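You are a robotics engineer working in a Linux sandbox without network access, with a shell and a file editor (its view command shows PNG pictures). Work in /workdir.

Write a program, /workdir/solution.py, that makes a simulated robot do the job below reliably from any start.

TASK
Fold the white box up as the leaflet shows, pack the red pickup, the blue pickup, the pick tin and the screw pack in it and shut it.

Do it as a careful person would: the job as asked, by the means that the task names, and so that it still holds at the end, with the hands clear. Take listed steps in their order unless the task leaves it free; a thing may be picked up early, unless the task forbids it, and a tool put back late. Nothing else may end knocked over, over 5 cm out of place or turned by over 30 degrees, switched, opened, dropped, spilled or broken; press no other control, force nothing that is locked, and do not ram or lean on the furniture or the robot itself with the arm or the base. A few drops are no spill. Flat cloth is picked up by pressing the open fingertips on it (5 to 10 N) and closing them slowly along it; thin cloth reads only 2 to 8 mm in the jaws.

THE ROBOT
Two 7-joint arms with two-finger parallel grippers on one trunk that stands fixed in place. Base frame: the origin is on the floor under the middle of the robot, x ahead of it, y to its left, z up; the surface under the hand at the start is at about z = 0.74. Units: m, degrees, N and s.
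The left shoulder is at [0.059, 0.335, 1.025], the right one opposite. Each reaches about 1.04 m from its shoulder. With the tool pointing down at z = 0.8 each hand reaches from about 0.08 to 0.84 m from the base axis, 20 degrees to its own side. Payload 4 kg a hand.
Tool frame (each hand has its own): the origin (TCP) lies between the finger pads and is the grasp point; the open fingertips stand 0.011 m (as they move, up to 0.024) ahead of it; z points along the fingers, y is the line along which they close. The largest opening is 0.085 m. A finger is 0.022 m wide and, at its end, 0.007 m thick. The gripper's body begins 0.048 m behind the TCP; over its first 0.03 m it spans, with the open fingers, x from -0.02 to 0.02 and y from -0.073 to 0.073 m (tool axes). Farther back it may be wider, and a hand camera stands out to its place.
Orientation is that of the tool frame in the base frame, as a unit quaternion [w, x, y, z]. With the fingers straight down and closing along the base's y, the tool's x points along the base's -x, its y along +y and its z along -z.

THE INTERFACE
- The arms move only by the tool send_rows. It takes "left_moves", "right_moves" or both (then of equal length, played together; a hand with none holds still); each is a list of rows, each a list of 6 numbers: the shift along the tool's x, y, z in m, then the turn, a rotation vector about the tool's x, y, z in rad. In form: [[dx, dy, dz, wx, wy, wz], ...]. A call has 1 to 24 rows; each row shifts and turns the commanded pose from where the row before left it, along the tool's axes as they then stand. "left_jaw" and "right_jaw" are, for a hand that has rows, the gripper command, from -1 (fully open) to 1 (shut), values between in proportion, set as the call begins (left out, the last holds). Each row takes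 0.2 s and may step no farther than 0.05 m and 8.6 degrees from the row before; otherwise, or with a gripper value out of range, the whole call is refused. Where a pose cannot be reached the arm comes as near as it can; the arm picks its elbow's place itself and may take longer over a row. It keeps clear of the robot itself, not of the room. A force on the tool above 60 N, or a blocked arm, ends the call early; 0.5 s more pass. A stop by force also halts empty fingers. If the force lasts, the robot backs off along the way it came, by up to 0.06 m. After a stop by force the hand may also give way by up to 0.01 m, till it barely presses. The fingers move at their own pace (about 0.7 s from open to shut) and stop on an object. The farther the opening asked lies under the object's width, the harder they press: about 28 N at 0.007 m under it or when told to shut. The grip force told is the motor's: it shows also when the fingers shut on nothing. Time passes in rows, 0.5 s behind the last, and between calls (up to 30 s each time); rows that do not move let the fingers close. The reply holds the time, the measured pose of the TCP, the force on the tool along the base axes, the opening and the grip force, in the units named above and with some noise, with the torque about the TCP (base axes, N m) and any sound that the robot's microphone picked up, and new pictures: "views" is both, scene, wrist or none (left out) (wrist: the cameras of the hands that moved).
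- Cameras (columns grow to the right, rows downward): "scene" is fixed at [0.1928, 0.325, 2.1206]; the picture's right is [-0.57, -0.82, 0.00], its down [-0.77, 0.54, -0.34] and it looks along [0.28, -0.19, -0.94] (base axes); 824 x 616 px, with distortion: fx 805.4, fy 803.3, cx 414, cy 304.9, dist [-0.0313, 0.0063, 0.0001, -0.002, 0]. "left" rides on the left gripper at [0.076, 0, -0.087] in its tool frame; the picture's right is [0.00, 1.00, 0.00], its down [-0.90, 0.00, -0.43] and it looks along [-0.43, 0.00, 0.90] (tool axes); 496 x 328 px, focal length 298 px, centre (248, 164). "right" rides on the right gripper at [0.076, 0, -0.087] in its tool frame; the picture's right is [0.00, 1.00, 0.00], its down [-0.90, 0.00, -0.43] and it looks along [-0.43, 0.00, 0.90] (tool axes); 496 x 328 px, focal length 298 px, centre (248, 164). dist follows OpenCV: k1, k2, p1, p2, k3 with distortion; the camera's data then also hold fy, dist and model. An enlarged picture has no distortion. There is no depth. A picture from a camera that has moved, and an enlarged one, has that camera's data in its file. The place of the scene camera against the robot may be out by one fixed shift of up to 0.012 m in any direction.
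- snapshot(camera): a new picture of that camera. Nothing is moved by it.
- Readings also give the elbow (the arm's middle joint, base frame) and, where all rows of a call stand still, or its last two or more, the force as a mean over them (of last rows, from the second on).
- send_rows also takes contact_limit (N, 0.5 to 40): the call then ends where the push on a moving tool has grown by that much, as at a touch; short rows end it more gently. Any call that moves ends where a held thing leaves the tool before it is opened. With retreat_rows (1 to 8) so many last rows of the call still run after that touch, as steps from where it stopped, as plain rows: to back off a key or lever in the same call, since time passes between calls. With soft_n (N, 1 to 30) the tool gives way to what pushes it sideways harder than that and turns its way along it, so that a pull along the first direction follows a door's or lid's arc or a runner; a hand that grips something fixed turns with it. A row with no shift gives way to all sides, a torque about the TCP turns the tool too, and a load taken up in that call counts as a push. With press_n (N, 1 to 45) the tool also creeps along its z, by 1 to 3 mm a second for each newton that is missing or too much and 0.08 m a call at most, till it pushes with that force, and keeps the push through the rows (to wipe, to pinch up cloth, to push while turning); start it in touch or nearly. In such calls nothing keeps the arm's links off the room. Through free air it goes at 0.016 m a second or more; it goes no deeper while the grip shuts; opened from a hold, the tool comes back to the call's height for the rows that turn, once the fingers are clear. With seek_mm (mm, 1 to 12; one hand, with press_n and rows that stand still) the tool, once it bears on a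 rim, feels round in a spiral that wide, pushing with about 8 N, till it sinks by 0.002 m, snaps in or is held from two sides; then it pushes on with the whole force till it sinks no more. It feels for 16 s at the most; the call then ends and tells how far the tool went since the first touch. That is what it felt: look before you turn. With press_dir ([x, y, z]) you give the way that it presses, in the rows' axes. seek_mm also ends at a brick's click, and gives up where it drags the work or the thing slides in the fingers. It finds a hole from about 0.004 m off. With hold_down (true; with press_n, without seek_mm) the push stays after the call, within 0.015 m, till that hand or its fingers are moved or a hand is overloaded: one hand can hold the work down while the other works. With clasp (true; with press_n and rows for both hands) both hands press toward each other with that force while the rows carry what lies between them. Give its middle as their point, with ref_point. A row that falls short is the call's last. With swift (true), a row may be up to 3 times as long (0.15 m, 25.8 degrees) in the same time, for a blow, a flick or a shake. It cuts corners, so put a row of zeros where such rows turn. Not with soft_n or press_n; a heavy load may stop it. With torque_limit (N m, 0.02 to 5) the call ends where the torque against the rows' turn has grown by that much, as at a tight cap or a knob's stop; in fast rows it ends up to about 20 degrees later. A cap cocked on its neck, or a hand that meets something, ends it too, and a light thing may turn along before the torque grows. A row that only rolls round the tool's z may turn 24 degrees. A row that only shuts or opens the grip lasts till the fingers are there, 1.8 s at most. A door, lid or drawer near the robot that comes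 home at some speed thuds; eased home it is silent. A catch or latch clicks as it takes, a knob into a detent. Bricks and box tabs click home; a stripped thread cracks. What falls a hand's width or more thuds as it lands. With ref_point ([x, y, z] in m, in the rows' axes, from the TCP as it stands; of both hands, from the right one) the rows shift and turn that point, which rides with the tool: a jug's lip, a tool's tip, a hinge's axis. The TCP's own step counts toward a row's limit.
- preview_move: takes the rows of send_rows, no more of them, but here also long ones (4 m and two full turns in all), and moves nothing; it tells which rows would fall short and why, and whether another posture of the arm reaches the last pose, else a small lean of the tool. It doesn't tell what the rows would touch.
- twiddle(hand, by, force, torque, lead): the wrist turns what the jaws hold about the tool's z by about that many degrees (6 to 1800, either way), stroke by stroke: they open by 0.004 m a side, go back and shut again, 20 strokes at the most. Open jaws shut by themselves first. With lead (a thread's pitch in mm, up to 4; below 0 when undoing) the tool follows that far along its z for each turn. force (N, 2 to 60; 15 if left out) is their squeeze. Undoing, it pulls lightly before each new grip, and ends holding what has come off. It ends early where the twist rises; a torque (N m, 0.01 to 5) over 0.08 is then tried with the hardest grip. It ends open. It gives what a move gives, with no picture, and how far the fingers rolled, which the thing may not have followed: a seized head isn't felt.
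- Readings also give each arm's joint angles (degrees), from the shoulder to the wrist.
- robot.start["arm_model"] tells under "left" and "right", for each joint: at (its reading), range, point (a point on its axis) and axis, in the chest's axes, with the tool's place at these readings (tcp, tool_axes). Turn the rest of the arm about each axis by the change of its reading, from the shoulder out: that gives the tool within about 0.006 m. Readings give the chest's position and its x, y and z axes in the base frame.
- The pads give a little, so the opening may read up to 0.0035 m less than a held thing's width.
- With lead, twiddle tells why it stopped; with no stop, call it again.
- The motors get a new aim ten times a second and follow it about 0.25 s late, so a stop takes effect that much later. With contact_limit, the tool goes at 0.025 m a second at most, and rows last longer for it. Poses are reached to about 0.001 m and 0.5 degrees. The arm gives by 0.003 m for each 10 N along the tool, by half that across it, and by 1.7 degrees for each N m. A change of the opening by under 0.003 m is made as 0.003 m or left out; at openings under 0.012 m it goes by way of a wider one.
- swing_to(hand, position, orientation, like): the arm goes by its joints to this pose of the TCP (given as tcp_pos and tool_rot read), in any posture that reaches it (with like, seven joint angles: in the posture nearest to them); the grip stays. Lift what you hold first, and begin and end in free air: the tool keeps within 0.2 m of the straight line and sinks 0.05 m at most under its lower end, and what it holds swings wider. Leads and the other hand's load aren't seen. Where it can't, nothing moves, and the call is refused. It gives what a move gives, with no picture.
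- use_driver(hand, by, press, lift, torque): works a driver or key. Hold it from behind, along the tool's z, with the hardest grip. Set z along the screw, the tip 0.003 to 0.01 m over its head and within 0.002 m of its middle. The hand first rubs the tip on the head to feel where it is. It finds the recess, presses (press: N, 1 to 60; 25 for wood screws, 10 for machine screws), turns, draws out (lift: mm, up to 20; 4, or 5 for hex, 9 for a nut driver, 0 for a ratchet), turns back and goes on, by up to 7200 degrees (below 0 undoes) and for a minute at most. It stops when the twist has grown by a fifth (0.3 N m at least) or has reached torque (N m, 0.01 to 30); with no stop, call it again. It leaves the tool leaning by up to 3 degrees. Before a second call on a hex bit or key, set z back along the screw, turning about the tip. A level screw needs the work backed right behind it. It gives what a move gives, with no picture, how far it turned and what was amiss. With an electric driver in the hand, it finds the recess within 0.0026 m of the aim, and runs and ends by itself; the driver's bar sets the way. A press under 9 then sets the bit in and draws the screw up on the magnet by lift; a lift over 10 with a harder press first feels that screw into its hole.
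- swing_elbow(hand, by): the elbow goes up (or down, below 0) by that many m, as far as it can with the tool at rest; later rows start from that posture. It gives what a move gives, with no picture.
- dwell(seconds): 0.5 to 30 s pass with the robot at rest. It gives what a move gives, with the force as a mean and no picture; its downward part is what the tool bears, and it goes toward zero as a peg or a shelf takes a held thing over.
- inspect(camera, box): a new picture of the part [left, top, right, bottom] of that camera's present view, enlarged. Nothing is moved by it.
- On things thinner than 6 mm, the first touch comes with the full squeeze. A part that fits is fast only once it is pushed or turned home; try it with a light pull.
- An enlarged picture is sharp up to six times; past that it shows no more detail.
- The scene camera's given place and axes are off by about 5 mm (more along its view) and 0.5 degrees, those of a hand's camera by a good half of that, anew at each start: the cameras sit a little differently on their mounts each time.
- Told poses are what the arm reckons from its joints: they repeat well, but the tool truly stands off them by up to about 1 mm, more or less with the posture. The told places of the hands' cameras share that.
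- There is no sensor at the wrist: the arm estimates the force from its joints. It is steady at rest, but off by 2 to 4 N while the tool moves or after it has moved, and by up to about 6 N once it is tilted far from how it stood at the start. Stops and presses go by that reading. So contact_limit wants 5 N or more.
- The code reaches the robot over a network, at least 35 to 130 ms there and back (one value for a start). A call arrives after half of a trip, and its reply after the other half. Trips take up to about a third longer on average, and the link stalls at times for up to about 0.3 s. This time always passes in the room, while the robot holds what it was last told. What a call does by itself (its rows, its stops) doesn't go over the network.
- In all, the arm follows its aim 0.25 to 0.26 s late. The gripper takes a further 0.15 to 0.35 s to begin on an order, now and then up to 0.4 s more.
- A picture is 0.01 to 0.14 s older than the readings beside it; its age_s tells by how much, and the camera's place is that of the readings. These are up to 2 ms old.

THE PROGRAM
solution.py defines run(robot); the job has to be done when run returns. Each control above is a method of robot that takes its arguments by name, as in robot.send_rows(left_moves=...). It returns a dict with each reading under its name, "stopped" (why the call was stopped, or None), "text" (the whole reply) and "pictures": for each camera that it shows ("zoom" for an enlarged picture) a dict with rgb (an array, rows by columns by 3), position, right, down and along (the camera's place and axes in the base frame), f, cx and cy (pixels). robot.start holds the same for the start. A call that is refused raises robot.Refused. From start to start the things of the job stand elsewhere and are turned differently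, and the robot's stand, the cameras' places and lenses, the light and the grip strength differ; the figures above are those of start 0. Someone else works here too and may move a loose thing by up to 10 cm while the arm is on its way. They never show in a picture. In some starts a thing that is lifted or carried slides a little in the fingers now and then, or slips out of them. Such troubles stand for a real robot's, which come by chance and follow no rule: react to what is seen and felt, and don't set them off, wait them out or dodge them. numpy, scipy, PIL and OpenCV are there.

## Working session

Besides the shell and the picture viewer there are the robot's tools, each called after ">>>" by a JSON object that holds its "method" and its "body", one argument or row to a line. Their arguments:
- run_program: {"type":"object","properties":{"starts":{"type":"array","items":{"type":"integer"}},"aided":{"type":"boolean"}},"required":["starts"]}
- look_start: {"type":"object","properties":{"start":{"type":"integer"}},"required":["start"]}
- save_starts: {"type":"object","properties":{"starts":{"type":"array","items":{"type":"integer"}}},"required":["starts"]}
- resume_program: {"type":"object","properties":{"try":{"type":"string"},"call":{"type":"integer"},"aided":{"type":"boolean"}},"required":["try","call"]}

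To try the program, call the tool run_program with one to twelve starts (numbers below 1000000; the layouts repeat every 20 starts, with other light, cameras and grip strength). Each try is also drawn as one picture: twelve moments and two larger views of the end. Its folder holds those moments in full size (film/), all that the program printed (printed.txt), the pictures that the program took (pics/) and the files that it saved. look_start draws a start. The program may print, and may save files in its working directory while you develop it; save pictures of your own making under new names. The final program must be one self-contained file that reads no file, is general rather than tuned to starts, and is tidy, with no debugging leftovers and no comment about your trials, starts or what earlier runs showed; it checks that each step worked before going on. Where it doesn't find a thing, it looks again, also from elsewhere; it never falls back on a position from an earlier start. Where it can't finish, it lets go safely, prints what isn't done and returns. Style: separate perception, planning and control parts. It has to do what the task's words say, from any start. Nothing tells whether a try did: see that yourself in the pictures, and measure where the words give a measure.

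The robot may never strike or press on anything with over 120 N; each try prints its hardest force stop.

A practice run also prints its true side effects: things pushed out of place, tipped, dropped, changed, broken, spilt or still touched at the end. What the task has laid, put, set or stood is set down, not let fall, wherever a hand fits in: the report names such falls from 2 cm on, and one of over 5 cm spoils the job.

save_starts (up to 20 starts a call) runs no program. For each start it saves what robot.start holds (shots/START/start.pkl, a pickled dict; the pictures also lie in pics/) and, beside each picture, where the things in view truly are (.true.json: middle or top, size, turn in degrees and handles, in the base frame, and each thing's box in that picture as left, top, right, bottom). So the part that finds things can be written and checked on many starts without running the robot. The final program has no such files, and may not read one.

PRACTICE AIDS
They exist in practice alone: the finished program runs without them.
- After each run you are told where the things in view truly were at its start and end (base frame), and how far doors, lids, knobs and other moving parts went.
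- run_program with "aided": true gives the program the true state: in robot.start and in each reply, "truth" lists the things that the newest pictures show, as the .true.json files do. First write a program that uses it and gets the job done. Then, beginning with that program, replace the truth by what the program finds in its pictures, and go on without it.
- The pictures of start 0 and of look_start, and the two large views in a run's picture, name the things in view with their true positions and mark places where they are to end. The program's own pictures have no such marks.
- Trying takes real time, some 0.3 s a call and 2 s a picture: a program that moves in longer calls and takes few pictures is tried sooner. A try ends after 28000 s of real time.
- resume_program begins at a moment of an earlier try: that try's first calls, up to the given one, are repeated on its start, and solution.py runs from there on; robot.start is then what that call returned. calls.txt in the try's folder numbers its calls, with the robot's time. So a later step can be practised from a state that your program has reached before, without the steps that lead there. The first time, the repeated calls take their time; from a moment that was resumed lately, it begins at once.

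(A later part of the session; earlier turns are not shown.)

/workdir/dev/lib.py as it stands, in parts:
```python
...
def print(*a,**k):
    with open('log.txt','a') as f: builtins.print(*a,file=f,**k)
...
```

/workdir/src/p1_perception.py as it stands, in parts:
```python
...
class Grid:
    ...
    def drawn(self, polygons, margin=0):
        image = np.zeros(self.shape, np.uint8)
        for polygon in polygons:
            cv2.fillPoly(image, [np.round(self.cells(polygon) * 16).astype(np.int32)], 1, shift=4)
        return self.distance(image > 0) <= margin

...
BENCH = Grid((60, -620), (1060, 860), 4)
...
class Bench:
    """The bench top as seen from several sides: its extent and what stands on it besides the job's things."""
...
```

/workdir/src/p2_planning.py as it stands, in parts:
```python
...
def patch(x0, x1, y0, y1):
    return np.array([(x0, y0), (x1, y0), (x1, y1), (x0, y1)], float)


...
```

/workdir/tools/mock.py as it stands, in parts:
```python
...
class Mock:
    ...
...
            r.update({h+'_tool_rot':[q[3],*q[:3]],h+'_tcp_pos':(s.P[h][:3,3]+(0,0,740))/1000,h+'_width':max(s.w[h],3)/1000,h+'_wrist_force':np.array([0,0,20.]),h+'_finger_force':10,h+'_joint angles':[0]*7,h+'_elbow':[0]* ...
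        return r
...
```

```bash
HOLD_ATTITUDE = {'left': attitude(90, 40, 90), 'right': attitude(-90, 40, -90)}
HOLD_HEIGHT = 9.5


def hold_pose(hand, spot, above=0):
    """Shut fingers that lean to their own side and touch the box's floor."""
    return tool((*spot, HOLD_HEIGHT + above), HOLD_ATTITUDE[hand])


def side_finger(sign, x, z):
    return tool((sign * x, 0, z), attitude())


def side_arc(sign, edge, z, angle, squeeze):
    """The finger, pressed `squeeze` into the flat side's edge, lifts it by friction."""
    radius = SIDE_HEIGHT - squeeze
    return side_finger(sign, edge - SIDE_HEIGHT + radius * cosd(angle), z + radius * sind(angle))


def side_sweep(sign, z, angles):
    """The finger gets under the raised side and sweeps it over, well past upright."""
    path = []
    for angle in angles:
        x = SIDE_HINGE + HALF_CARD * sind(angle) + HALF_FINGER
        if angle < 90:
            x += SIDE_HEIGHT * cosd(angle) - np.interp(angle, (15, 40, 80), (10, 8, 0))
            height = max(z + 2, HALF_CARD + SIDE_HEIGHT * sind(angle) - 13)
        else:
            x += 36 * cosd(angle)
            height = HALF_CARD + 36 * sind(angle) - HALF_CARD * cosd(angle)
        path.append(side_finger(sign, x, height))
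    return path


def ear_finger(name, side_angle, angle, rotation, gap=0):
    """The fingertip on the outer face of an ear that stands at `angle`."""
    end, part, _ = name.split('_')
    frame = folded(name, **{f'{end}_side': side_angle, name: angle})
    way = 1 if part == 'back' else -1
    inward = frame[:3, 2]
    point = apply(frame, (ENDS[end] * (SIDE_HINGE + 27), way * (EAR_HINGE + 40), HALF_CARD))
    return tool(point - inward * (HALF_CARD + gap + finger_reach(rotation, inward)), rotation)


def front_arc(z, angle, squeeze):
    """The upright finger on the edge of the inner wall, at an angle about the front wall's hinge."""
    radius = FRONT_HINGE - INNER_EDGE - squeeze
    return tool((0, FRONT_HINGE - HALF_FINGER - radius * cosd(angle), z + radius * sind(angle)), attitude(-90))


def front_finger(y, z, lean):
    """The leading corner of a finger that leans away from the box."""
    return tool((0, y, z), attitude(-90, lean, -90), offset=(HALF_FINGER, 0))


def front_sweep(angle, lean, radius=83):
    return front_finger(FRONT_HINGE - radius * cosd(angle), HALF_CARD + radius * sind(angle), lean)


def roller(y, z, opening, lean=0):
    """The end of the inner finger of the open gripper."""
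    return tool((0, y, z), attitude(0, lean, -90), opening, (0, opening / 2 + 3.5), 3.5)


ROLL_OPENING = 46
ROLL_STAGES = (   # angles of the front wall, its top and the inner wall; the finger's place on the inner wall; its lean
    (48, 24, 3, 39, 25), (60, 30, 5, 39, 25), (72, 34, 6, 39, 20), (80, 38, 8, 39, 15), (88, 40, 8, 39, 10),
    (88, 55, 12, 39, 5), (88, 70, 14, 38, 0), (88, 80, 14, 37, 0), (88, 85, 22, 36, 0), (88, 85, 34, 36, 0),
    (88, 85, 46, 35, 0))


def roll_path():
    """One finger raises the front wall and rolls the inner wall over the ears."""
    path = []
    for front, top, inner, along, lean in ROLL_STAGES:
        _, y, z = apply(folded('inner', front=front, top=top, inner=inner), (0, INNER_HINGE - along, HALF_CARD - 5))
        path.append(roller(y, z, ROLL_OPENING, lean))
    return path


TRAY_GRIP = tool((-SIDE_HINGE, -6, 23), attitude(-90, 41, -90))
SCOOP_OPENING = 50
PINCHES = {   # where the left hand pinches each of the lid's flaps from its top edge: x, y, depth, skew
    'near_wing': (-107, 251.5, 20, 10), 'far_wing': (107, 251.5, 20, -10), 'flap': (20, FLAP_EDGE, 24, 0)}


def pinch_pose(name, share=1.0):
    """The pinch in the frame of the flat blank, with that share of its skew."""
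    x, y, depth, skew = PINCHES[name]
    return tool((x, y, HALF_CARD), rz(skew * share) @ rx(90), depth=depth)


def tray_tilt(back, tilt):
    """The tray tipped on its front edge to lift a flat lid off the bench; it sinks back as the lid rises."""
    return turn((0, FRONT_HINGE - HALF_CARD, 0), (1, 0, 0), tilt * np.clip((50 - back) / 35, 0, 1))


def scoop_pose(name, back, tilt, gap=0):
    """The open left hand with its rear finger behind the top edge of the lid."""
    x, y, depth, _ = PINCHES[name]
    edge = apply(tray_tilt(back, tilt) @ folded('back', back=back), (x, y, HALF_CARD))
    rotation = rx(max(back, 70)) @ pinch_pose(name, np.clip(back / 70, 0, 1))[:3, :3]
    return tool(edge + (0, gap, 0), rotation, offset=(0, -SCOOP_OPENING / 2), depth=depth)


def lid_frame(swing):
    """The lid, swung by so much from lying flat: first with the back wall, then on its own hinge."""
    return folded('lid', back=min(swing, 90), lid=max(swing - 90, 0))


LID_OPENING = 75


def lid_raiser(swing, gap=0):
    """The left hand's near finger behind the top edge of the lid."""
    if swing <= 90:
        point = apply(lid_frame(swing), (47, FLAP_HINGE + HALF_CARD, 0)) + (0, gap, -15)
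    else:
        point = apply(lid_frame(swing), (47, 254, 0))
    return tool(point, attitude(270), LID_OPENING, (-HALF_FINGER, -LID_OPENING / 2))


def lid_clasp(swing, x):
    """The left hand with one finger on the lid and the other on the far wing, at `x`."""
    on_lid = apply(lid_frame(swing), (0, 252, 0))
    span = apply(lid_frame(swing), (0, 234, 29.5)) - on_lid
    span[0] = np.sqrt(LID_OPENING ** 2 - span @ span)
    on_lid[0] = x - span[0]
    across = unit(span)
    ahead = unit(across * across[2] - (0, 0, 1))
    return tool(on_lid, np.c_[np.cross(across, ahead), across, ahead], LID_OPENING, (-HALF_FINGER, -LID_OPENING / 2))


def wing_finger(swing, x):
    """The right hand's fingertip on the near wing, at `-x`."""
    return tool(apply(lid_frame(swing), (-x, 228, 26.5)), ry(-12) @ attitude(0, 25, -90), offset=(-HALF_FINGER, 0))


def front_stop(y, z=22):
    return tool((0, y, z), attitude(-90, 30, -90), offset=(HALF_FINGER, 0))


def back_stop(y, z=25):
    return tool((0, y, z), attitude(270, 15, 90), offset=(-HALF_FINGER, 0))


def on_flap(angle):
    """A point on the outer face of the tuck flap, in the frame of the flat lid."""
    return apply(folded('flap', flap=angle), (0, FLAP_HINGE + 23, 0))


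TUCK_ANGLE = 113
TUCK_SPAN = on_flap(TUCK_ANGLE) - (0, FLAP_HINGE - 30, 0)
TUCK_OPENING = norm(TUCK_SPAN)


def tucker(swing, flap):
    """The right hand astride the flap's fold: one finger bends the flap in, the other lies on the lid."""
    across = unit(TUCK_SPAN)
    ahead = np.cross((-1, 0, 0), across)
    way = np.sign(ahead[2])
    rotation = np.c_[(-1, 0, 0), way * across, way * ahead]
    return lid_frame(swing) @ tool(on_flap(flap), rotation, TUCK_OPENING, (0, way * TUCK_OPENING / 2))


def lid_presser(swing, gap=0):
    return tool(apply(lid_frame(swing), (0, 252, -gap)), attitude(-90, 20, -90), offset=(-HALF_FINGER, 0))

E
cat > src/p3_control.py <<'E'

# --------------------------------------------------------------------------------------------
# Control: moving the arms
# --------------------------------------------------------------------------------------------

class Arms:
    """Sends tool paths to the robot. Poses are given in `frame`, which is a pose on the bench."""

    MOST_ROWS = 24
    MOST_TURN = 8.0

    def __init__(self, robot):
        self.robot = robot
        self.reading = robot.start
        self.frame = np.eye(4)
        self.aims = {hand: tool_pose(self.reading, hand) for hand in HANDS}
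        self.clicks = 0

    def aim(self, hand):
        return inv(self.frame) @ self.aims[hand]

    def tip(self, hand):
        return apply(inv(self.frame) @ tool_pose(self.reading, hand), (0, 0, TIP))

    def width(self, hand):
        return self.reading[f'{hand}_width'] * 1000

    def force(self, hand):
        return self.frame[:3, :3].T @ self.reading[f'{hand}_wrist_force']

    def squeeze(self, hand):
        return self.reading[f'{hand}_finger_force']

    def take(self, reading):
        self.reading = reading
        self.clicks += sum(line.count('click') for line in reading['text'].splitlines() if 'heard' in line)

    def wait(self, seconds):
        self.take(self.robot.dwell(seconds=seconds))

    def grip(self, hand, opening):
        self.move({hand: [self.aim(hand)] * 2}, openings={hand: opening})

    def nudge(self, hand, x=0, y=0, z=0, **options):
        return self.move({hand: shift(x, y, z) @ self.aim(hand)}, **options)

    def withdraw(self, hand, distance):
        self.move({hand: backed_off(self.aim(hand), distance)}, step=20)

    def move(self, paths, step=40, openings=None, touch=None):
        """Follow a pose or a list of poses with each hand named. True if it ended at a touch of `touch` N."""
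        paths = {hand: [self.frame @ frame for frame in np.reshape(path, (-1, 4, 4))] for hand, path in paths.items()}
        rows = self._rows(paths, step)
        if not self._hands_clear(rows, openings or {}):
            raise Trouble('the hands would run into each other')
        return self._play(rows, openings or {}, touch)

    def travel(self, goals, height, openings=None):
        """Go to these poses through the air, with the fingertips at least at `height` on the way."""
        openings = openings or {}
        paths = {hand: transit(hand, self.aims[hand], self.frame @ goal, height) for hand, goal in goals.items()}
        plans = [paths]
        if len(paths) == 2:
            plans += [{first: paths[first], OTHER[first]: [self.aims[OTHER[first]]] * len(paths[first]) + paths[OTHER[first]]}
                      for first in HANDS]
        for plan in plans:
            rows = self._rows(plan, 45)
            if self._hands_clear(rows, openings, 10):
                self._play(rows, openings, None)
                return
        raise Trouble('the hands are in each other\'s way')

    def _rows(self, paths, step):
        """Both hands' paths cut into equally many short steps, beginning with their present aims."""
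        rows = {hand: [self.aims[hand]] for hand in paths}
        for index in range(max(map(len, paths.values()))):
            legs = {hand: (rows[hand][-1], path[min(index, len(path) - 1)]) for hand, path in paths.items()}
            count = max(max(norm(way) / step, np.degrees(norm(swing)) / self.MOST_TURN)
                        for way, swing in (difference(*leg) for leg in legs.values()))
            count = max(1, int(np.ceil(count - 1e-6)))
            for hand, leg in legs.items():
                rows[hand] += [blend(*leg, (k + 1) / count) for k in range(count)]
        return rows

    def _hands_clear(self, rows, openings, margin=-3):
        count = len(next(iter(rows.values())))
        gaps = []
        for index in sorted({0, *range(count - 1, 0, -max(1, count // 16))}):
            state = [(rows[hand][index] if hand in rows else tool_pose(self.reading, hand),
                      openings.get(hand, self.width(hand))) for hand in HANDS]
            gaps.append(hand_gap(*state[0], *state[1]))
        return min(gaps) >= min(margin, gaps[0] - 3, max(gaps[-1], 0) - 3)

    def _play(self, rows, openings, touch):
        count = len(next(iter(rows.values()))) - 1
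        done = 0
        while done < count:
            last = min(count, done + self.MOST_ROWS)
            call = {f'{hand}_jaw': float(np.clip(1 - 2 * opening / FULL_OPENING, -1, 1)) for hand, opening in openings.items()}
            for hand, frames in rows.items():
                frames = [self.aims[hand]] + frames[done + 1:last + 1]
                call[f'{hand}_moves'] = [np.concatenate(difference(a, b)) * (1e-3, 1e-3, 1e-3, 1, 1, 1)
                                         for a, b in zip(frames, frames[1:])]
                call[f'{hand}_moves'] = np.array(call[f'{hand}_moves']).tolist()
            if touch:
                call['contact_limit'] = touch
            self.take(self.robot.send_rows(**call))
            reason = self.reading['stopped']
            if not reason:
                self.aims.update({hand: frames[last] for hand, frames in rows.items()})
                self._check_tracking(rows)
                done = last
                continue
            number = re.search(r'row (\d+)', reason)
            done = min(last, done + int(number.group(1))) if number else last
            self._resume_from_stop(rows, done)
            if 'held thing' in reason:
                continue
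            if touch and 'changed' in reason:
                return True
            raise Trouble(f'the arm was stopped ({reason})')
        return False

    def _resume_from_stop(self, rows, row):
        """A stop takes both hands' aims back to about where the hands are."""
        for hand in HANDS:
            here = tool_pose(self.reading, hand)
            if hand in rows:
                start, end = rows[hand][row - 1:row + 1]
                way = end[:3, 3] - start[:3, 3]
                if norm(way) > 0.1:
                    here = blend(start, end, (here[:3, 3] - start[:3, 3]) @ way / (way @ way))
            self.aims[hand] = here

    def _check_tracking(self, hands):
        for hand in hands:
            way, swing = difference(self.aims[hand], tool_pose(self.reading, hand))
            if norm(way) > 30 or np.degrees(norm(swing)) > 7:
                self.aims[hand] = tool_pose(self.reading, hand)
                raise Trouble(f'the {hand} hand cannot follow its path')

    def touch_down(self, hand, depth):
        """Lower the fingertips till they touch something; their height then, or None."""
        return self.tip(hand)[2] if self.nudge(hand, z=-depth, step=2, touch=6) else None

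    def press_down(self, hand, contact, force):
        """Push on what the fingers touch at the pose `contact`; the push stays till the hand is moved."""
        depth = force / 4.5
        for _ in range(2):
            self.move({hand: shift(z=-depth) @ contact}, step=4)
            depth = np.clip(depth * force / max(self.force(hand)[2], 6), 3, 24)
        self.move({hand: shift(z=-depth) @ contact}, step=4)

    def lift_off(self, hand, height=45):
        self.nudge(hand, z=height, step=10)
        self.aims[hand] = tool_pose(self.reading, hand)

E
cat > src/p4_job.py <<'E'

# --------------------------------------------------------------------------------------------
# Control: the job, step by step
# --------------------------------------------------------------------------------------------

SHUT = 0.0
ATTEMPTS = 3
CREASE_TIME = 5.0   # a fold keeps more of its angle when it is held for a few seconds
LOOK_SPIN = {'left': 180, 'right': -90}
PARKED = {'left': tool((-20, 220, 260), attitude(180)), 'right': tool((-30, -230, 180), attitude(-90))}


class Job:
    def __init__(self, robot):
        self.robot = robot
        self.arms = Arms(robot)
        self.cameras = {hand: Camera(robot.start['pictures'][hand]['rgb']) for hand in HANDS}
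        self.bench = None
        self.carton = None
        self.items = {}     # the things still on the bench, with their poses
        self.held = None

    def steps(self):
        return [
            ('find the box and the things', self.survey),
            ('lay the blank out with room around it', self.make_room),
            ('fold the sides up', self.fold_sides),
            ('fold the front ears in', self.fold_front_ears),
            ('raise the front wall and lock the inner wall', self.fold_front),
            ('fold the back ears in', self.fold_back_ears),
            ('raise the back wall and fold the wings and the tuck flap', self.fold_lid),
            ('pack the things', self.pack),
            ('shut the lid', self.shut),
        ]

    # Looking

    def view(self, hand):
        self.arms.wait(0.5)
        picture = self.robot.snapshot(camera=hand)['pictures'][hand]
        return View(self.cameras[hand], picture, self.arms.reading)

    def look(self, hand, target, distance, spin=None, tilt=0, height=200, others=None):
        goal = look_pose(target, distance, LOOK_SPIN[hand] if spin is None else spin, tilt)
        self.arms.travel({hand: goal, **(others or {})}, height, {hand: FULL_OPENING})
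        return self.view(hand)

    def measure(self, hand, hinges=(), target=(0, 40, 0), distance=370, height=110, others=None):
        """Look at the box and update its pose and these hinges' angles."""
        view = self.look(hand, target, distance, height=height, others=others)
        self.fit([view], hinges)
        self.arms.frame = self.carton.frame
        return view

    def fit(self, views, hinges):
        fit_carton(self.carton, views, hinges)

    def achieve(self, action, done, failure):
        """Do something till it is done, a few times at most."""
        for attempt in range(ATTEMPTS):
            action(attempt)
            if done():
                return
        raise Trouble(failure)

    def angle(self, name):
        return self.carton.angles[name]

    def survey(self):
        arms = self.arms
        views = [View(self.cameras[hand], self.robot.start['pictures'][hand], self.robot.start) for hand in HANDS]
        stations = [
            {'left': look_pose((520, 240, 0), 470, 0, 22), 'right': look_pose((590, -150, 0), 490, 0, 28)},
            {'left': look_pose((400, 290, 0), 450, 180), 'right': look_pose((400, -130, 0), 450, -180)},
        ]
        for goals in stations:
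            arms.travel(goals, 280, dict.fromkeys(HANDS, FULL_OPENING))
            views += [self.view(hand) for hand in HANDS]
        blank = find_blank(views)
        if blank is None:
            raise Trouble('the blank is not to be seen')
        self.carton = Carton(blank)
        arms.frame = level_pose(*apply(blank, (0, 60, 0))[:2], 0)
        views.append(self.look('left', (0, 0, 0), 380, 90, height=250, others={'right': look_pose((0, -380, 0), 400, -180)}))
        views.append(self.view('right'))
        views.append(self.look('right', (-20, -150, 0), 380, -90, height=250, others={'left': look_pose((-20, 150, 0), 400, 180)}))
        views.append(self.view('left'))
        self.calibrate(views)
        for name in ITEMS:
            sightings = [frame for frame in (find_item(view, name) for view in views) if frame is not None]
            self.items[name] = sightings[-1] if sightings else self.search(name)
        self.bench = Bench(views, self.carton.frame, self.items)

    def calibrate(self, views):
        calibrate_cameras(self.carton, views)

    def search(self, name):
        """Look for a thing from several places over the bench."""
        self.arms.frame = np.eye(4)
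        for x, y, tilt in ((480, -120, 10), (700, -120, 30), (380, -250, 0), (540, 60, 25), (650, -300, 30)):
            frame = find_item(self.look('right', (x, y, 0), 420, -40, tilt, height=220), name)
            if frame is not None:
                return frame
        raise Trouble(f'the {name} is not to be seen')

    # Making room

    def make_room(self):
        site, in_way = choose_folding_site(self.bench, self.carton.frame, self.items)
        self.arms.frame = self.carton.frame
        if in_way:
            self.arms.travel({'left': PARKED['left']}, 200)
        for name in in_way:
            tray = apply(site @ shift(y=-70), TRAY_RIM)
            self.put_aside(name, [swept_by_blank(self.carton.frame, site), tray])
        self.arms.frame = site
        self.measure('left', others={'right': PARKED['right']}, height=180)

        def arrived():
            way, swing = difference(site, self.carton.frame)
            return norm(way) < 7 and np.degrees(norm(swing)) < 2.5

        if not arrived():
            self.achieve(lambda attempt: self.drag_blank(site, 14 + 6 * attempt), arrived, 'the blank does not slide')

    def drag_blank(self, site, force):
        arms = self.arms
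        contact = tool((0, DRAG_SPOT, 3), attitude(180), FULL_OPENING)
        arms.travel({'left': shift(z=10) @ contact}, 60)
        arms.press_down('left', contact, force)
        grip = arms.aim('left')
        arms.move({'left': [inv(arms.frame) @ frame @ grip for frame in slide_path(arms.frame, site)]}, step=8)
        arms.nudge('left', z=20, step=5)
        self.carton.frame = arms.frame = site
        self.measure('left')

    # Leaflet steps 2 to 5

    def fold_sides(self):
        for end, worker in (('near', 'right'), ('far', 'left')):
            name = f'{end}_side'
            self.achieve(lambda attempt: self.fold_side(end, worker, 13 + 3 * attempt),
                         lambda: self.angle(name) > 62, f'the {end} side does not stay up')

    def fold_side(self, end, worker, squeeze):
        arms, sign, holder = self.arms, ENDS[end], OTHER[worker]
        spot = (-sign * 35, 0)
        edge = SIDE_HINGE + SIDE_HEIGHT + HALF_FINGER - 1
        arms.travel({worker: side_finger(sign, edge + 7, 8), holder: hold_pose(holder, spot, 8)}, 110, dict.fromkeys(HANDS, SHUT))
        z = arms.touch_down(worker, 14)
        z = 0 if z is None else z
        arms.press_down(holder, hold_pose(holder, spot), 36)
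        if self.angle(f'{end}_side') < 12:
            held = arms.aim(holder)
            arms.move({worker: [side_arc(sign, edge, z, 0, 0), side_arc(sign, edge, z, 0, squeeze)],
                       holder: [held, shift(x=sign * 8) @ held]}, step=3)
            edge = sign * arms.tip(worker)[0]
            arms.move({worker: [side_arc(sign, edge, z, angle, squeeze) for angle in (*range(5, 41, 5), *[40] * 8)]}, step=3)
            arms.move({worker: [side_arc(sign, edge, z, 40, -6), side_finger(sign, edge + 6, z + 25),
                                side_finger(sign, edge + 6, z + 2)], holder: held}, step=10)
        arms.move({worker: side_sweep(sign, z, range(15, 46, 10))}, step=5)
        arms.move({worker: side_sweep(sign, z, range(57, 148, 10))}, step=7)
        arms.wait(CREASE_TIME)
        arms.move({worker: side_sweep(sign, z, (120, 100)) + [side_finger(sign, 118, 38), side_finger(sign, 118, 70)]}, step=10)
        arms.lift_off(holder)
        self.carton.angles[f'{end}_side'] = 78
        self.measure('left', ('near_side', 'far_side'), others={'right': tool((-35, -150, 110), HOLD_ATTITUDE['right'])})

    def hold_floor(self):
        self.arms.press_down('left', hold_pose('left', (0, 50)), 30)

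    def fold_front_ears(self):
        self.arms.travel({'left': hold_pose('left', (0, 50), 8)}, 110, {'left': SHUT})
        self.hold_floor()
        self.fold_ears(['near_front_ear', 'far_front_ear'], 'right', 140, (0, -40, 0))

    def fold_ears(self, names, hand, overfold, target):
        def action(attempt):
            for name in names:
                if self.angle(name) < 66:
                    self.fold_ear(name, hand, overfold + 6 * attempt)
            self.measure(hand, (*names, 'near_side', 'far_side'), target, 330)

        self.achieve(action, lambda: min(map(self.angle, names)) >= 66, 'an ear does not stay folded in')

    def fold_ear(self, name, hand, overfold):
        end = name.split('_')[0]
        rotation = attitude(0, 20, -120) if hand == 'right' else attitude(180, 20, 90 + 30 * ENDS[end])
        side = min(self.angle(f'{end}_side') + 2, 90)
        self.arms.travel({hand: ear_finger(name, side, -5, rotation, 5)}, 75, {hand: SHUT})
        self.arms.move({hand: [ear_finger(name, side, angle, rotation) for angle in np.linspace(0, overfold, 15)]}, step=8)
        self.arms.wait(CREASE_TIME)
        back = [ear_finger(name, side, angle, rotation) for angle in np.linspace(overfold - 15, 65, 5)]
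        self.arms.move({hand: back + [shift(z=40) @ back[-1]]}, step=12)
        self.carton.angles[name] = 82

    def fold_front(self):
        self.achieve(lambda attempt: self.raise_front(attempt), lambda: self.angle('front') > 30, 'the front wall does not rise')
        self.achieve(lambda attempt: self.roll_inner_wall(), lambda: self.angle('front') > 80, 'the inner wall does not roll over')
        self.arms.clicks = 0
        self.achieve(lambda attempt: self.lock_tabs(attempt), lambda: self.arms.clicks >= 2, 'the tabs do not click home')

    def raise_front(self, attempt):
        arms = self.arms
        arms.travel({'right': front_arc(7, 0, -5.5)}, 90, {'right': SHUT})
        z = arms.touch_down('right', 13)
        z = 0.5 if z is None else z + 0.3
        self.hold_floor()
        more = 2 * attempt
        arms.move({'right': [front_arc(z, 0, -5.5), front_arc(z, 0, 8 + more)]}, step=3)
        stages = ((5, 9), (10, 9), (15, 9), (20, 9), (25, 12), (30, 16), *[(35, 20)] * 9)
        arms.move({'right': [front_arc(z, angle, squeeze + more) for angle, squeeze in stages]}, step=4)
        arms.move({'right': [front_arc(z, 35, -10), front_finger(-195, 40, 20), front_finger(-190, 15, 35)]}, step=10)
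        arms.move({'right': [front_sweep(9, 35, 95), front_sweep(9, 35)]}, step=5)
        arms.move({'right': [front_sweep(angle, np.interp(angle, (20, 100), (35, 20))) for angle in np.linspace(15, 107, 24)]}, step=7)
        arms.wait(4)
        arms.move({'right': [front_sweep(angle, 25) for angle in range(100, 49, -10)] + [front_finger(-175, 80, 25)]}, step=20)
        self.carton.angles.update(front=45, top=26, inner=5)
        self.measure('right', ('front', 'top'), (0, -60, 0), 340, height=130)

    def roll_inner_wall(self):
        arms = self.arms
        arms.travel({'right': roller(-160, 80, ROLL_OPENING, 25)}, 130, {'right': ROLL_OPENING})
        path = roll_path()
        arms.move({'right': [roller(-140, 76, ROLL_OPENING, 25)] + path[:3]}, step=6)
        arms.move({'right': path[3:]}, step=4)
        for opening, z in ((36, 26), (28, 22), (20, 20), (14, 18)):
            arms.move({'right': [roller(FRONT_HINGE + opening, z, opening)] * 3}, step=4, openings={'right': opening})
        arms.move({'right': [roller(FRONT_HINGE + 12, 18, 10)] * 5}, step=4, openings={'right': SHUT})
        arms.grip('right', 40)
        arms.move({'right': tool((0, -73, 75), attitude())}, step=20)
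        self.carton.angles.update(front=90, top=75, inner=105, near_side=89, far_side=89, near_front_ear=90, far_front_ear=90)
        self.measure('right', ('front',), (0, -40, 0), 330)

    def lock_tabs(self, attempt):
        arms = self.arms
        for x in ((0,), (-45, 45), (0,))[attempt]:
            arms.travel({'right': tool((x, -73, 56), attitude(-90))}, 75, {'right': SHUT})
            for z in (45, 41, 38):
                arms.move({'right': tool((x, -73, z), attitude(-90))}, step=3)
                if arms.clicks >= 2 or arms.force('right')[2] > 25:
                    break
            arms.move({'right': tool((x, -73, 75), attitude(-90))}, step=10)
        self.carton.angles.update(top=80, inner=100)

    # Leaflet steps 6 to 8

    def fold_back_ears(self):
        arms = self.arms
        arms.lift_off('left')
        self.measure('left', others={'right': backed_off(TRAY_GRIP, 110)})
        arms.move({'right': [backed_off(TRAY_GRIP, 50), TRAY_GRIP, TRAY_GRIP]}, step=20, openings={'right': 30})
        arms.grip('right', SHUT)
        if not 1 < arms.width('right') < 6:
            raise Trouble('the right hand has no hold on the tray')
        site = choose_packing_site(self.bench, self.carton.frame, self.items)
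        arms.move({'right': inv(arms.frame) @ site @ TRAY_GRIP}, step=10)
        self.carton.frame = arms.frame = site
        self.measure('left')
        self.fold_ears(['far_back_ear', 'near_back_ear'], 'left', 150, (0, 70, 0))

    def fold_lid(self):
        for name in PINCHES:
            self.achieve(lambda attempt: self.fold_lid_part(name, 4 * attempt),
                         lambda: self.angle(name) > 42 and self.angle('back') > 26, f'the {name} does not stay folded')
        self.arms.grip('right', 25)
        self.arms.withdraw('right', 70)

    def fold_lid_part(self, name, more):
        arms = self.arms
        pinch = self.pinch_lid(name)
        if self.angle('back') < 26:
            arms.move({'left': folded('back', back=90) @ pinch}, step=10)
            arms.wait(3)
        if name == 'flap':
            stages = [(80 - angle * 30 / 108, angle) for angle in np.linspace(0, 108 + more, 19)]
            release = [(50, angle) for angle in range(108, 59, -8)]
        else:
            stages = [(86, angle) for angle in np.linspace(0, 104 + more, 14)]
            release = [(86 - (104 - angle) / 2, angle) for angle in range(104, 55, -8)]
        arms.move({'left': [folded(name, back=back, **{name: angle}) @ pinch for back, angle in stages]}, step=15)
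        arms.wait(3)
        arms.move({'left': [folded(name, back=back, **{name: angle}) @ pinch for back, angle in release]}, step=15)
        arms.grip('left', 30)
        arms.withdraw('left', 60)
        self.carton.angles.update({'back': 38, name: 57})
        self.measure('left', ('back', name), (0, 120, 0), 430, height=230)

    def pinch_lid(self, name):
        """Scoop the lid up by the top edge of one of its flaps and pinch that; returns the pinch."""
        arms = self.arms
        tilt = 10 if self.angle('back') < 15 else 0
        start = self.angle('back') - (3 if tilt else 8)
        grip = arms.aim('right')
        if tilt:
            arms.move({'right': [tray_tilt(start, share * tilt) @ grip for share in (0.25, 0.5, 0.75, 1)]}, step=5)
        behind = scoop_pose(name, start, tilt, 12)
        arms.travel({'left': backed_off(behind, 50)}, 190, {'left': SCOOP_OPENING})
        arms.move({'left': behind}, step=25)
        rise = np.linspace(start, 70, int((70 - start) / 6) + 2)
        arms.move({'left': [scoop_pose(name, back, tilt) for back in rise] + [folded('back', back=79) @ pinch_pose(name)],
                   'right': [tray_tilt(back, tilt) @ grip for back in rise]}, step=20)
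        arms.grip('left', SHUT)
        return pinch_pose(name)

    # Packing

    def obstacles(self, but):
        """Distance maps of all that the fingers must keep off, each with its height."""
        maps = [(self.bench.room, 40), (self.bench.headroom, 280)]
        maps += [(item_distance(name, frame), 30) for name, frame in self.items.items() if name != but]
        if self.angle('front') > 45:
            for outline, height in ((patch(-88, 88, -78, 78), 60), (patch(-110, 110, 78, 250), 200)):
                maps.append((BENCH.distance(BENCH.drawn([apply(self.carton.frame, raised(outline))])), height))
        return maps

    def pick(self, name):
        """Take a thing off the bench with the right hand; returns the grasp, or None if it is not held."""
        arms, kind = self.arms, ITEMS[name]
        arms.frame = np.eye(4)
        for _ in range(4):
            grasp = choose_grasp(name, self.items[name], self.obstacles(name))
            arms.travel({'right': backed_off(grasp_pose(name, grasp, grasp.item), 75)}, 90, {'right': FULL_OPENING})
            seen = find_item(self.view('right'), name, self.items[name][:3, 3])
            if seen is None:
                self.items[name] = self.search(name)
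                continue
            if kind.length == kind.width:
                seen[:3, :3] = self.items[name][:3, :3]
            moved = norm(seen[:2, 3] - self.items[name][:2, 3])
            self.items[name] = seen
            if moved < 15:
                break
        else:
            raise Trouble(f'the {name} is not where it was seen')
        grasp = choose_grasp(name, self.items[name], self.obstacles(name))
        target = grasp_pose(name, grasp, grasp.item)
        arms.travel({'right': backed_off(target, 28)}, 30, {'right': grasp.opening})
        if not arms.move({'right': target}, step=5, touch=8):
            arms.grip('right', kind.width - 5)
            arms.move({'right': shift(z=30) @ grasp_pose(name, grasp, grasp.item, roll=False)}, step=10)
            if self.holding():
                self.held = name
                return grasp
        arms.grip('right', grasp.opening)
        arms.withdraw('right', 50)
        return None

    def holding(self):
        return self.arms.squeeze('right') > 4

    def carry(self, name, grasp, target, floor, height):
        """Take the held thing to `target` and set it down on a floor at that height; True if it got there."""
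        arms = self.arms
        place = shift(z=floor) @ grasp_pose(name, grasp, target, roll=False)
        arms.travel({'right': shift(z=height - floor) @ place}, height)
        arrived = self.holding()
        if arrived:
            arms.move({'right': shift(z=25) @ place}, step=15)
            arms.move({'right': shift(z=-1) @ place}, step=5, touch=7)
            arms.grip('right', ITEMS[name].width + 6)
        self.held = None
        arms.nudge('right', z=85, step=20)
        return arrived

    def put_aside(self, name, keep_clear):
        for _ in range(ATTEMPTS + 1):
            grasp = self.pick(name)
            if grasp is None:
                continue
            spot = choose_parking(self.bench, name, self.items, keep_clear)
            spot = min((spot, spot @ pose(rz(180))), key=lambda frame: abs(wrapped(yaw_of(frame) - yaw_of(grasp.item))))
            if self.carry(name, grasp, spot, 0, 40):
                self.items[name] = spot
                return
        raise Trouble(f'the {name} cannot be moved aside')

    def pack(self):
        self.measure('left', ('back',), (0, 100, 0), 430, height=230, others={'right': PARKED['right']})
        self.arms.travel({'left': PARKED['left']}, 250)
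        for name in ITEMS:
            for _ in range(ATTEMPTS + 1):
                if self.pack_item(name):
                    break
            else:
                raise Trouble(f'the {name} is not in the box')

    def pack_item(self, name):
        grasp = choose_grasp(name, self.items[name], self.obstacles(name))
        if not np.allclose(grasp.rotation, DOWN):
            self.put_aside(name, [apply(self.carton.frame, np.r_[TRAY_RIM * 1.3, LID_RIM])])
        grasp = self.pick(name)
        if grasp is None:
            return False
        place = self.carton.frame @ level_pose(*ITEMS[name].place)
        if not self.carry(name, grasp, place, 3, 68):
            return False
        self.arms.frame = self.carton.frame
        view = self.measure('right', (), (0, -10, 0), 300)
        if find_item(view, name, place[:3, 3], 80) is None:
            return False
        del self.items[name]
        return True

    # Leaflet step 9

    def shut(self):
        self.lead_wings_in()
        self.tuck_flap()

    def lead_wings_in(self):
        arms = self.arms
        start = self.angle('back') - 12
        arms.travel({'left': shift(z=70) @ lid_raiser(start, 12), 'right': front_stop(-86)}, 190, {'left': LID_OPENING, 'right': SHUT})
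        arms.move({'left': lid_raiser(start, 12), 'right': front_stop(-78.5)}, step=20)
        arms.move({'left': [lid_raiser(swing) for swing in (*np.linspace(start, 90, 14), 95, 102, 110, 116)]}, step=20)
        arms.move({'left': lid_clasp(116, 112), 'right': shift(-20, -32, 38) @ front_stop(-78.5)}, step=20)
        arms.move({'right': [tool((-130, -80, 110), attitude(-45, 25, -120)), wing_finger(116, 114)]})
        arms.move({'left': lid_clasp(116, 78), 'right': wing_finger(116, 79)}, step=5)
        lowering = range(120, 157, 4)
        arms.move({'left': [lid_clasp(swing, 78) for swing in lowering], 'right': [wing_finger(swing, 79) for swing in lowering]}, step=8)
        arms.move({'left': lid_clasp(156, 95), 'right': wing_finger(156, 95)}, step=5)
        arms.move({'left': lid_clasp(131, 100), 'right': shift(z=80) @ wing_finger(156, 110)})
        self.carton.angles.update(back=90, lid=65, near_wing=90, far_wing=90)
        self.measure('right', ('flap',), (0, -30, 0), 350, height=170, others={'left': back_stop(130, 120)})

    def tuck_flap(self):
        arms = self.arms
        arms.travel({'left': back_stop(90), 'right': backed_off(tucker(155, 50), 20)}, 150, {'left': SHUT, 'right': TUCK_OPENING})
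        arms.move({'left': back_stop(77.5), 'right': tucker(155, 50)}, step=10)
        arms.move({'right': [tucker(155, flap) for flap in np.linspace(60, TUCK_ANGLE, 8)]}, step=5)
        arms.move({'right': [tucker(swing, TUCK_ANGLE) for swing in (160, 164, 168)]}, step=4)
        arms.move({'right': [backed_off(tucker(168, 95), distance) for distance in (6, 40)]}, step=10)
        arms.move({'right': lid_presser(168, 25)}, openings={'right': SHUT})
        arms.move({'right': [lid_presser(swing) for swing in (168, 174, 178, 181)]}, step=4)
        arms.wait(2)
        arms.move({'right': lid_presser(181, 80), 'left': back_stop(110, 120)}, step=20)
        self.carton.angles.update(lid=90, flap=88)
        self.measure('right', (), (0, -30, 0), 330, height=150, others={'left': PARKED['left']})


def run(robot):
    job = Job(robot)
    steps = job.steps()
    for index, (_, step) in enumerate(steps):
        try:
            step()
        except (Trouble, robot.Refused) as trouble:
            print(f'Stopped: {trouble}. Not done:', '; '.join(name for name, _ in steps[index:]))
            return
    print('The box is folded, packed and shut.')
E
cat > src/aid.py <<'E'

# ---------------- development overlay ----------------
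import pickle, builtins, sys, traceback, time, copy
np.set_printoptions(suppress=True, linewidth=220, precision=1)
def log(*a):
    with open('log.txt','a') as f: builtins.print(*a,file=f)
TN={'near_side':'left side','far_side':'right side','near_front_ear':'left front ear','far_front_ear':'right front ear','near_back_ear':'left back ear','far_back_ear':'right back ear',
    'front':'front wall','top':'wall top','inner':'inner wall','back':'back wall','lid':'lid','flap':'lid flap','near_wing':'left lid wing','far_wing':'right lid wing'}
SHORT=dict(zip(TN,'ns fs nfe ffe nbe fbe fr top in bk lid fl nw fw'.split()))
fmt=lambda v:'['+' '.join(f'{x:.1f}' for x in v)+']'
fm0=lambda v:'['+' '.join(f'{x:.0f}' for x in v)+']'
class Spy:
    def __init__(s,robot): s.robot=robot; s.start=robot.start; s.Refused=robot.Refused; s.truth={}; s.fresh={}; s.n=N0; s.note(robot.start)
    def note(s,r):
        if r.get('truth'): s.fresh={t['name']:t for t in r['truth']}; s.truth.update(s.fresh)
    def __getattr__(s,name):
        f=getattr(s.robot,name)
        def call(**k):
            r=f(**k); s.n+=1; s.note(r); return r
        return call
    def angles(s): return {k:s.fresh['white box '+v]['now'] for k,v in TN.items() if 'white box '+v in s.fresh}
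    def frame(s):
        b=s.truth['white box']; A=[(0,0)]; B=[b['centre'][:2]]; ang={k:s.truth['white box '+v]['now'] for k,v in TN.items() if 'white box '+v in s.truth}
        for k,v in TN.items():
            t=s.fresh.get('white box '+v)
            if t and 'white box' in s.fresh and (k in('near_side','far_side','front','back') or (k in('lid','flap') and abs(ang['back'])<2)): A.append(PANELS[k].pivot[:2]); B.append(t['pivot'][:2])
        A=np.array(A,float); B=np.array(B)*1000; a=A-A.mean(0); c=B-B.mean(0)
        yaw=b['yaw'] if len(A)<3 else np.clip(np.degrees(np.arctan2((a[:,0]*c[:,1]-a[:,1]*c[:,0]).sum(),(a*c).sum())),b['yaw']-.5,b['yaw']+.5)
        return level_pose(*(B.mean(0)-rz(yaw)[:2,:2]@A.mean(0)),yaw)
def caller():
    f=sys._getframe()
    while f and not (isinstance(f.f_locals.get('self'),Job) and f.f_code.co_name not in('view','look','measure','hold_floor')): f=f.f_back
    return f'{f.f_code.co_name}:{f.f_lineno}' if f else ''
_play=Arms._play
def play(s,rows,openings,touch):
    try: return _play(s,rows,openings,touch)
    finally:
        r=s.reading; out=[]
        for h in rows:
            e=s.tip(h)-apply(s.aim(h),(0,0,TIP)); q=r[h+'_joint angles']
            out.append(f"{h[0]} {fmt(s.tip(h))} e{fm0(e)} F{fm0(s.force(h))} w{s.width(h):.0f}"+(f" g{s.squeeze(h):.0f}" if s.squeeze(h)>3 and s.width(h)>1 else '')+f" s{stretch(h,s.aims[h]):.0f} J{q[2]:.0f},{q[5]:.0f},{q[6]:.0f}"+(f" E{r['left_elbow'][1]:.2f}" if h=='left' else ''))
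        ang=s.robot.angles() if hasattr(s.robot,'angles') else {}
        old=getattr(s,'ang',{}); ch={k:v for k,v in ang.items() if abs(v-old.get(k,0))>2.5}; s.ang={**old,**ch}
        log(s.robot.n,caller(),' | '.join(out),'STOP '+re.sub(r'stopped in|the force on the tool','',r['stopped'])[:70] if r['stopped'] else '',*[l[:60] for l in r['text'].split('\n') if 'heard' in l],*[f'{SHORT[k]}={v:.0f}' for k,v in ch.items()])
Arms._play=play
_view=Job.view; RECORD=[]
def view(s,hand):
    v=_view(s,hand); v.tag=f'{s.robot.n:03d}_{caller().split(":")[0]}'; v.hand=hand; v.truth=s.robot.fresh
    v.reading={k:x for k,x in s.arms.reading.items() if k not in('pictures','truth')}
    pic=dict(v.picture); pic['rgb']=cv2.imencode('.png',pic['rgb'])[1]
    ok='white box' in s.robot.fresh
    with open('views.pkl','ab') as f: pickle.dump(dict(tag=v.tag,hand=hand,picture=pic,reading=v.reading,truth=v.truth,frame=s.robot.frame() if ok else None,angles=s.robot.angles(),
        guess=None if s.carton is None else (s.carton.frame,dict(s.carton.angles)),mount=s.cameras[hand].mount,wood=s.cameras[hand].wood),f)
    return v
Job.view=view
def state(s): return ' '.join(f'{SHORT[k]}={v:.0f}' for k,v in s.items() if abs(v)>2.5)
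def pstr(F): return fmt([*F[:2,3],yaw_of(F)])
_fit=Job.fit
def fit(s,views,hinges):
    before=s.carton.frame; known='white box' in s.robot.fresh
    if not TRUTH:
        r=_fit(s,views,hinges)
        log('  FIT',views[0].tag,'moved',pstr(inv(before)@s.carton.frame),' '.join(f'{SHORT[k]}={s.carton.angles[k]:.0f}' for k in hinges),*(['err',pstr(inv(s.robot.frame())@s.carton.frame),'true',state(s.robot.angles())] if known else []))
        return r
    if known: s.carton.frame=s.robot.frame()
    s.carton.angles.update(s.robot.angles())
    log('  FIT',views[0].tag,pstr(s.carton.frame),'moved',pstr(inv(before)@s.carton.frame),state(s.carton.angles)); return True
Job.fit=fit
if TRUTH:
    def calibrate(s,views): s.carton.frame=s.robot.frame()
    Job.calibrate=calibrate
for _n in('choose_folding_site','choose_packing_site','choose_parking'):
    def _w(f=globals()[_n],n=_n):
        def g(*a):
            r=f(*a); log('  PLAN',n,*((pstr(r[0]),r[1],'from',pstr(a[1]),'front',a[0].front,'wall',a[0].wall) if isinstance(r,tuple) else (pstr(r),))); return r
        return g
    globals()[_n]=_w()
def run(robot):
    spy=Spy(robot); job=Job(spy); t0=time.time()
    if RESUME:
        job.cameras,job.bench,job.carton,job.items,job.arms.frame,job.arms.aims=RESUME
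        job.cameras={h:Camera.__new__(Camera) for h in HANDS}
        for h in HANDS: job.cameras[h].__dict__=RESUME[0][h]
        job.bench=Bench.__new__(Bench); job.bench.__dict__=RESUME[1]; job.carton=Carton(None); job.carton.__dict__=RESUME[2]
    else:
        pickle.dump({k:v for k,v in robot.start.items() if k!='pictures'}|{'pictures':{h:robot.start['pictures'][h] for h in HANDS}},open('start.pkl','wb'))
    for i,(name,step) in enumerate(job.steps()):
        if i<FIRST or i>LAST: continue
        log('STEP',i,name,'call',spy.n,f't={job.arms.reading["time_s"]:.0f} real={time.time()-t0:.0f}')
        if job.bench: pickle.dump((spy.n,({h:c.__dict__ for h,c in job.cameras.items()},job.bench.__dict__,job.carton.__dict__,job.items,job.arms.frame,job.arms.aims)),open(f'state{i}.pkl','wb'))
        try: step()
        except Exception as e:
            log('FAIL',i,repr(e)[:300]); builtins.print('FAIL',i,repr(e)[:200])
            if not isinstance(e,Trouble): log(traceback.format_exc()[-900:])
            break
    else: builtins.print('DONE')
    log('END call',spy.n,f't={job.arms.reading["time_s"]:.0f} real={time.time()-t0:.0f}',state(spy.angles()))
E
cat > mk <<'E'
#!/usr/bin/env python3
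"""mk [truth] [last=N] [from=RUN:STEP] [final]"""
import sys,glob,pickle,zlib,base64,py_compile,os
os.chdir('/workdir'); a=dict((x.split('=')+[1])[:2] for x in sys.argv[1:])
s=''.join(open(f).read() for f in sorted(glob.glob('src/p*.py')))
if 'final' not in a:
    first,res,n0=0,'None',0
    if 'from' in a:
        r,first=a['from'].split(':'); d=glob.glob(f'runs/{r}_*')[0]; n0,st=pickle.load(open(f'{d}/state{first}.pkl','rb')); print('resume',os.path.basename(d),'call',n0)
        res=f"__import__('pickle').loads(__import__('zlib').decompress(__import__('base64').b64decode({base64.b64encode(zlib.compress(pickle.dumps(st)))!r})))"
    s+=f"\nTRUTH={'truth' in a}; FIRST={first}; LAST={a.get('last',99)}; N0={n0}\nRESUME={res}\n"+open('src/aid.py').read()
open('solution.py','w').write(s); py_compile.compile('solution.py',doraise=True)
E
cat > pr <<'E'
#!/bin/bash
# pr RUN|last [regex] [width]
if [ "$1" = last ]; then d=$(ls -d /workdir/runs/* | sort -V | tail -1); else d=$(ls -d /workdir/runs/$1_* | head -1); fi
grep -E "${2:-.}" $d/log.txt | cut -c1-${3:-190}
E
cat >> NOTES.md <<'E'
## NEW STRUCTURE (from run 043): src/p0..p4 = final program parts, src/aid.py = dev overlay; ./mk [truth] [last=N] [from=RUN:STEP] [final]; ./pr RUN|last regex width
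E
cat > tools/mock.py <<'E'
"""dry run: kinematic robot, pictures faked from the start's scene picture; prints reach / hand gap problems"""
import sys,pickle,json,os,numpy as np,cv2
sys.path.insert(0,'/workdir/tools'); from rect import proj
os.chdir('/tmp'); G={}; exec(open('/workdir/solution.py').read(),G); globals().update({k:v for k,v in G.items() if k not in('__name__',)})
class Mock:
    class Refused(Exception): pass
    def __init__(s,i):
        s.start=pickle.load(open(f'/workdir/shots/{i}/start.pkl','rb')); s.D={}
        for c in('scene','left','right'): s.D.update({t['name']:t for t in json.load(open(f'/workdir/shots/{i}/pics/000_{c}.true.json'))['things']})
        s.P={h:tool_pose(s.start,h) for h in HANDS}; s.w={h:85.3 for h in HANDS}; s.t=0; s.bad={}; s.rows=0; s.gap={}
    def read(s,stopped=None):
        r=dict(stopped=stopped,text='heard: click, click',time_s=s.t)
        for h in HANDS:
            q=Rotation.from_matrix(s.P[h][:3,:3]).as_quat()
            r.update({h+'_tool_rot':[q[3],*q[:3]],h+'_tcp_pos':(s.P[h][:3,3]+(0,0,740))/1000,h+'_width':max(s.w[h],3)/1000,h+'_wrist_force':np.array([0,0,20.]),h+'_finger_force':10,h+'_joint angles':[0]*7,h+'_elbow':[0]*3})
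        return r
    def dwell(s,seconds): s.t+=seconds; return s.read()
    def send_rows(s,**k):
        n=len(k.get('left_moves') or k['right_moves']); assert n<=24; s.t+=.2*n+.5; s.rows+=n
        for i in range(n):
            for h in HANDS:
                if h+'_jaw' in k: s.w[h]=(1-k[h+'_jaw'])*42.65
                if h+'_moves' in k:
                    r=np.array(k[h+'_moves'][i]); assert norm(r[:3])<=.05 and norm(r[3:])<=np.radians(8.6),r
                    s.P[h]=s.P[h]@pose(Rotation.from_rotvec(r[3:]).as_matrix(),r[:3]*1000); d=stretch(h,s.P[h])
                    if not 255<d<725: key=caller()+h[0]; s.bad[key]=round(d) if key not in s.bad or abs(d-490)>abs(s.bad[key]-490) else s.bad[key]
        g=hand_gap(s.P['left'],s.w['left'],s.P['right'],s.w['right'])
        if g<10: s.gap[caller()]=round(g)
        return s.read()
    def snapshot(s,camera): return {'pictures':{camera:s.start['pictures'][camera]}}
def fake(m):
    b=m.D['white box']; blank=level_pose(b['centre'][0]*1e3,b['centre'][1]*1e3,b['yaw'])
    items={n:level_pose(m.D[n]['centre'][0]*1e3,m.D[n]['centre'][1]*1e3,m.D[n]['yaw']) for n in ITEMS}
    L=m.D['box leaflet']; bench=Bench.__new__(Bench); x,y=BENCH.points[...,0],BENCH.points[...,1]
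    F=level_pose(L['centre'][0]*1e3,L['centre'][1]*1e3,L['yaw']); tall=BENCH.drawn([apply(F,raised(patch(-210,210,-96,96)))])
    bench.front=F[0,3]-96-385; bench.wall=F[1,3]+430; tall|=(y>bench.wall)
    small=[apply(shift(t['centre'][0]*1e3,t['centre'][1]*1e3),raised(patch(-12,12,-12,12))) for n,t in m.D.items() if 'centre' in t and n not in ITEMS and not n.startswith('white') and 'leaflet' not in n]
    bench.room=BENCH.distance(tall|BENCH.drawn(small)); bench.headroom=BENCH.distance(tall)
    return blank,items,bench
for i in map(int,sys.argv[1:]):
    m=Mock(i); blank,items,bench=fake(m); J=[]; out=[]
    G['log']=lambda *a:out.append(' '.join(map(str,a))) if a[0] in('  PLAN','FAIL') or 'Trace' in str(a[0]) else None
    Job.view=lambda s,h:(J.append(s),None)[1]; Job.fit=lambda *a:True; Job.calibrate=lambda *a:None
    G['find_blank']=lambda v:blank; G['find_item']=lambda v,n,near=None,r=0:(J[0].items.get(n,items[n])).copy(); B0=G['Bench']; G['Bench']=lambda *a:bench
    G['builtins']=type('B',(),{'print':staticmethod(lambda *a,**k:None)})
    G['run'](m); G['Bench']=B0
    print(i,f't={m.t:.0f}',' ; '.join(o.replace('  PLAN choose_','').replace('.0','') for o in out),m.bad,m.gap if i==int(sys.argv[1]) else '')
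E
./mk truth && time python3 tools/mock.py 2 6 5
```

```text
Traceback (most recent call last):
  File "/workdir/tools/mock.py", line 41, in <module>
    m=Mock(i); blank,items,bench=fake(m); J=[]; out=[]
                                 ~~~~^^^
  File "/workdir/tools/mock.py", line 34, in fake
    L=m.D['box leaflet']; bench=Bench.__new__(Bench); x,y=BENCH.points[...,0],BENCH.points[...,1]
      ~~~^^^^^^^^^^^^^^^
KeyError: 'box leaflet'

real	0m0.822s
user	0m0.612s
sys	0m0.176s
```

```bash
cd /workdir; python3 - <<'E'
import json,numpy as np
for i in range(20):
    D={}
    for c in('scene','left','right'):
        for t in json.load(open(f'shots/{i}/pics/000_{c}.true.json'))['things']:
            if not t['name'].startswith('white') and 'pickup' not in t['name'] and t['name'] not in('pick tin','screw pack') and 'centre' in t: D[(t['name'],*t['centre'][:2])]=t
    if i==0: print([(k,t.get('size')) for k,t in D.items()])
    K=np.array([k[1:] for k in D if 'knob' in k[0]]); L=[(k[1:],t['yaw']) for k,t in D.items() if k[0]=='box leaflet']
    print(i,len(K),K.min(0),K.max(0),L,end=' | ')
E
```

```text
[(('cream dome knob', 0.51, -0.225), [0.02, 0.02, 0.018])]
0 1 [ 0.51  -0.225] [ 0.51  -0.225] [] | 1 1 [ 0.46  -0.175] [ 0.46  -0.175] [] | 2 2 [ 0.51  -0.275] [ 0.58  -0.275] [] | 3 3 [ 0.51  -0.325] [ 0.65  -0.325] [] | 4 3 [ 0.41  -0.325] [ 0.55  -0.325] [((0.711, 0.13), -90.0)] | 5 2 [ 0.56  -0.175] [ 0.63  -0.175] [] | 6 2 [ 0.43  -0.225] [ 0.5   -0.225] [((0.69, 0.197), -90.0)] | 7 3 [ 0.51  -0.225] [ 0.65  -0.225] [] | 8 3 [ 0.51  -0.225] [ 0.65  -0.225] [] | 9 3 [ 0.46  -0.225] [ 0.6   -0.225] [] | 10 3 [ 0.46  -0.275] [ 0.6   -0.275] [] | Traceback (most recent call last):
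  File "<stdin>", line 9, in <module>
    return umr_minimum(a, axis, None, out, keepdims, initial, where)
ValueError: zero-size array to reduction operation minimum which has no identity
```

```bash
cd /workdir; python3 - <<'E'
s=open('tools/mock.py').read()
a=s.index("    L=m.D['box leaflet']"); b=s.index("    bench.room=")
s=s[:a]+"""    bench=Bench.__new__(Bench); x,y=BENCH.points[...,0],BENCH.points[...,1]
    bench.front,bench.wall=fr,wl=[(345,710),(285,750),(345,645),(345,575),(245,530),(395,750),(195,630),(345,700),(360,685),(305,680),(295,630),(400,630),(300,585),(300,695),(335,680),(355,710),(305,535),(345,645),(220,620),(240,680)][m.i]
    tall=BENCH.drawn([patch(fr+385,fr+580,wl-650,wl-230)])|(y>wl); small=[patch(fr+155,fr+315,wl-1100,wl-905)]
"""+s[b:]
s=s.replace("s.D={}","s.D={}; s.i=i")
open('tools/mock.py','w').write(s)
E
time python3 tools/mock.py 2 6 5
```

```text
2 t=88 folding_site [503 156 0] [] from [504 146 -2] front 345 wall 645 ; FAIL 2 Trouble('the hands would run into each other') {} {}
6 t=90 folding_site [353 199 0] [] from [358 239 -28] front 195 wall 630 ; FAIL 2 Trouble('the hands would run into each other') {} 
5 t=108 folding_site [545 234 0] ['red pickup'] from [530 274 0] front 395 wall 750 ; parking [456 -44 0] ; FAIL 2 Trouble('the hands would run into each other') {} 
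real	0m4.152s
user	0m4.258s
sys	0m0.078s
```

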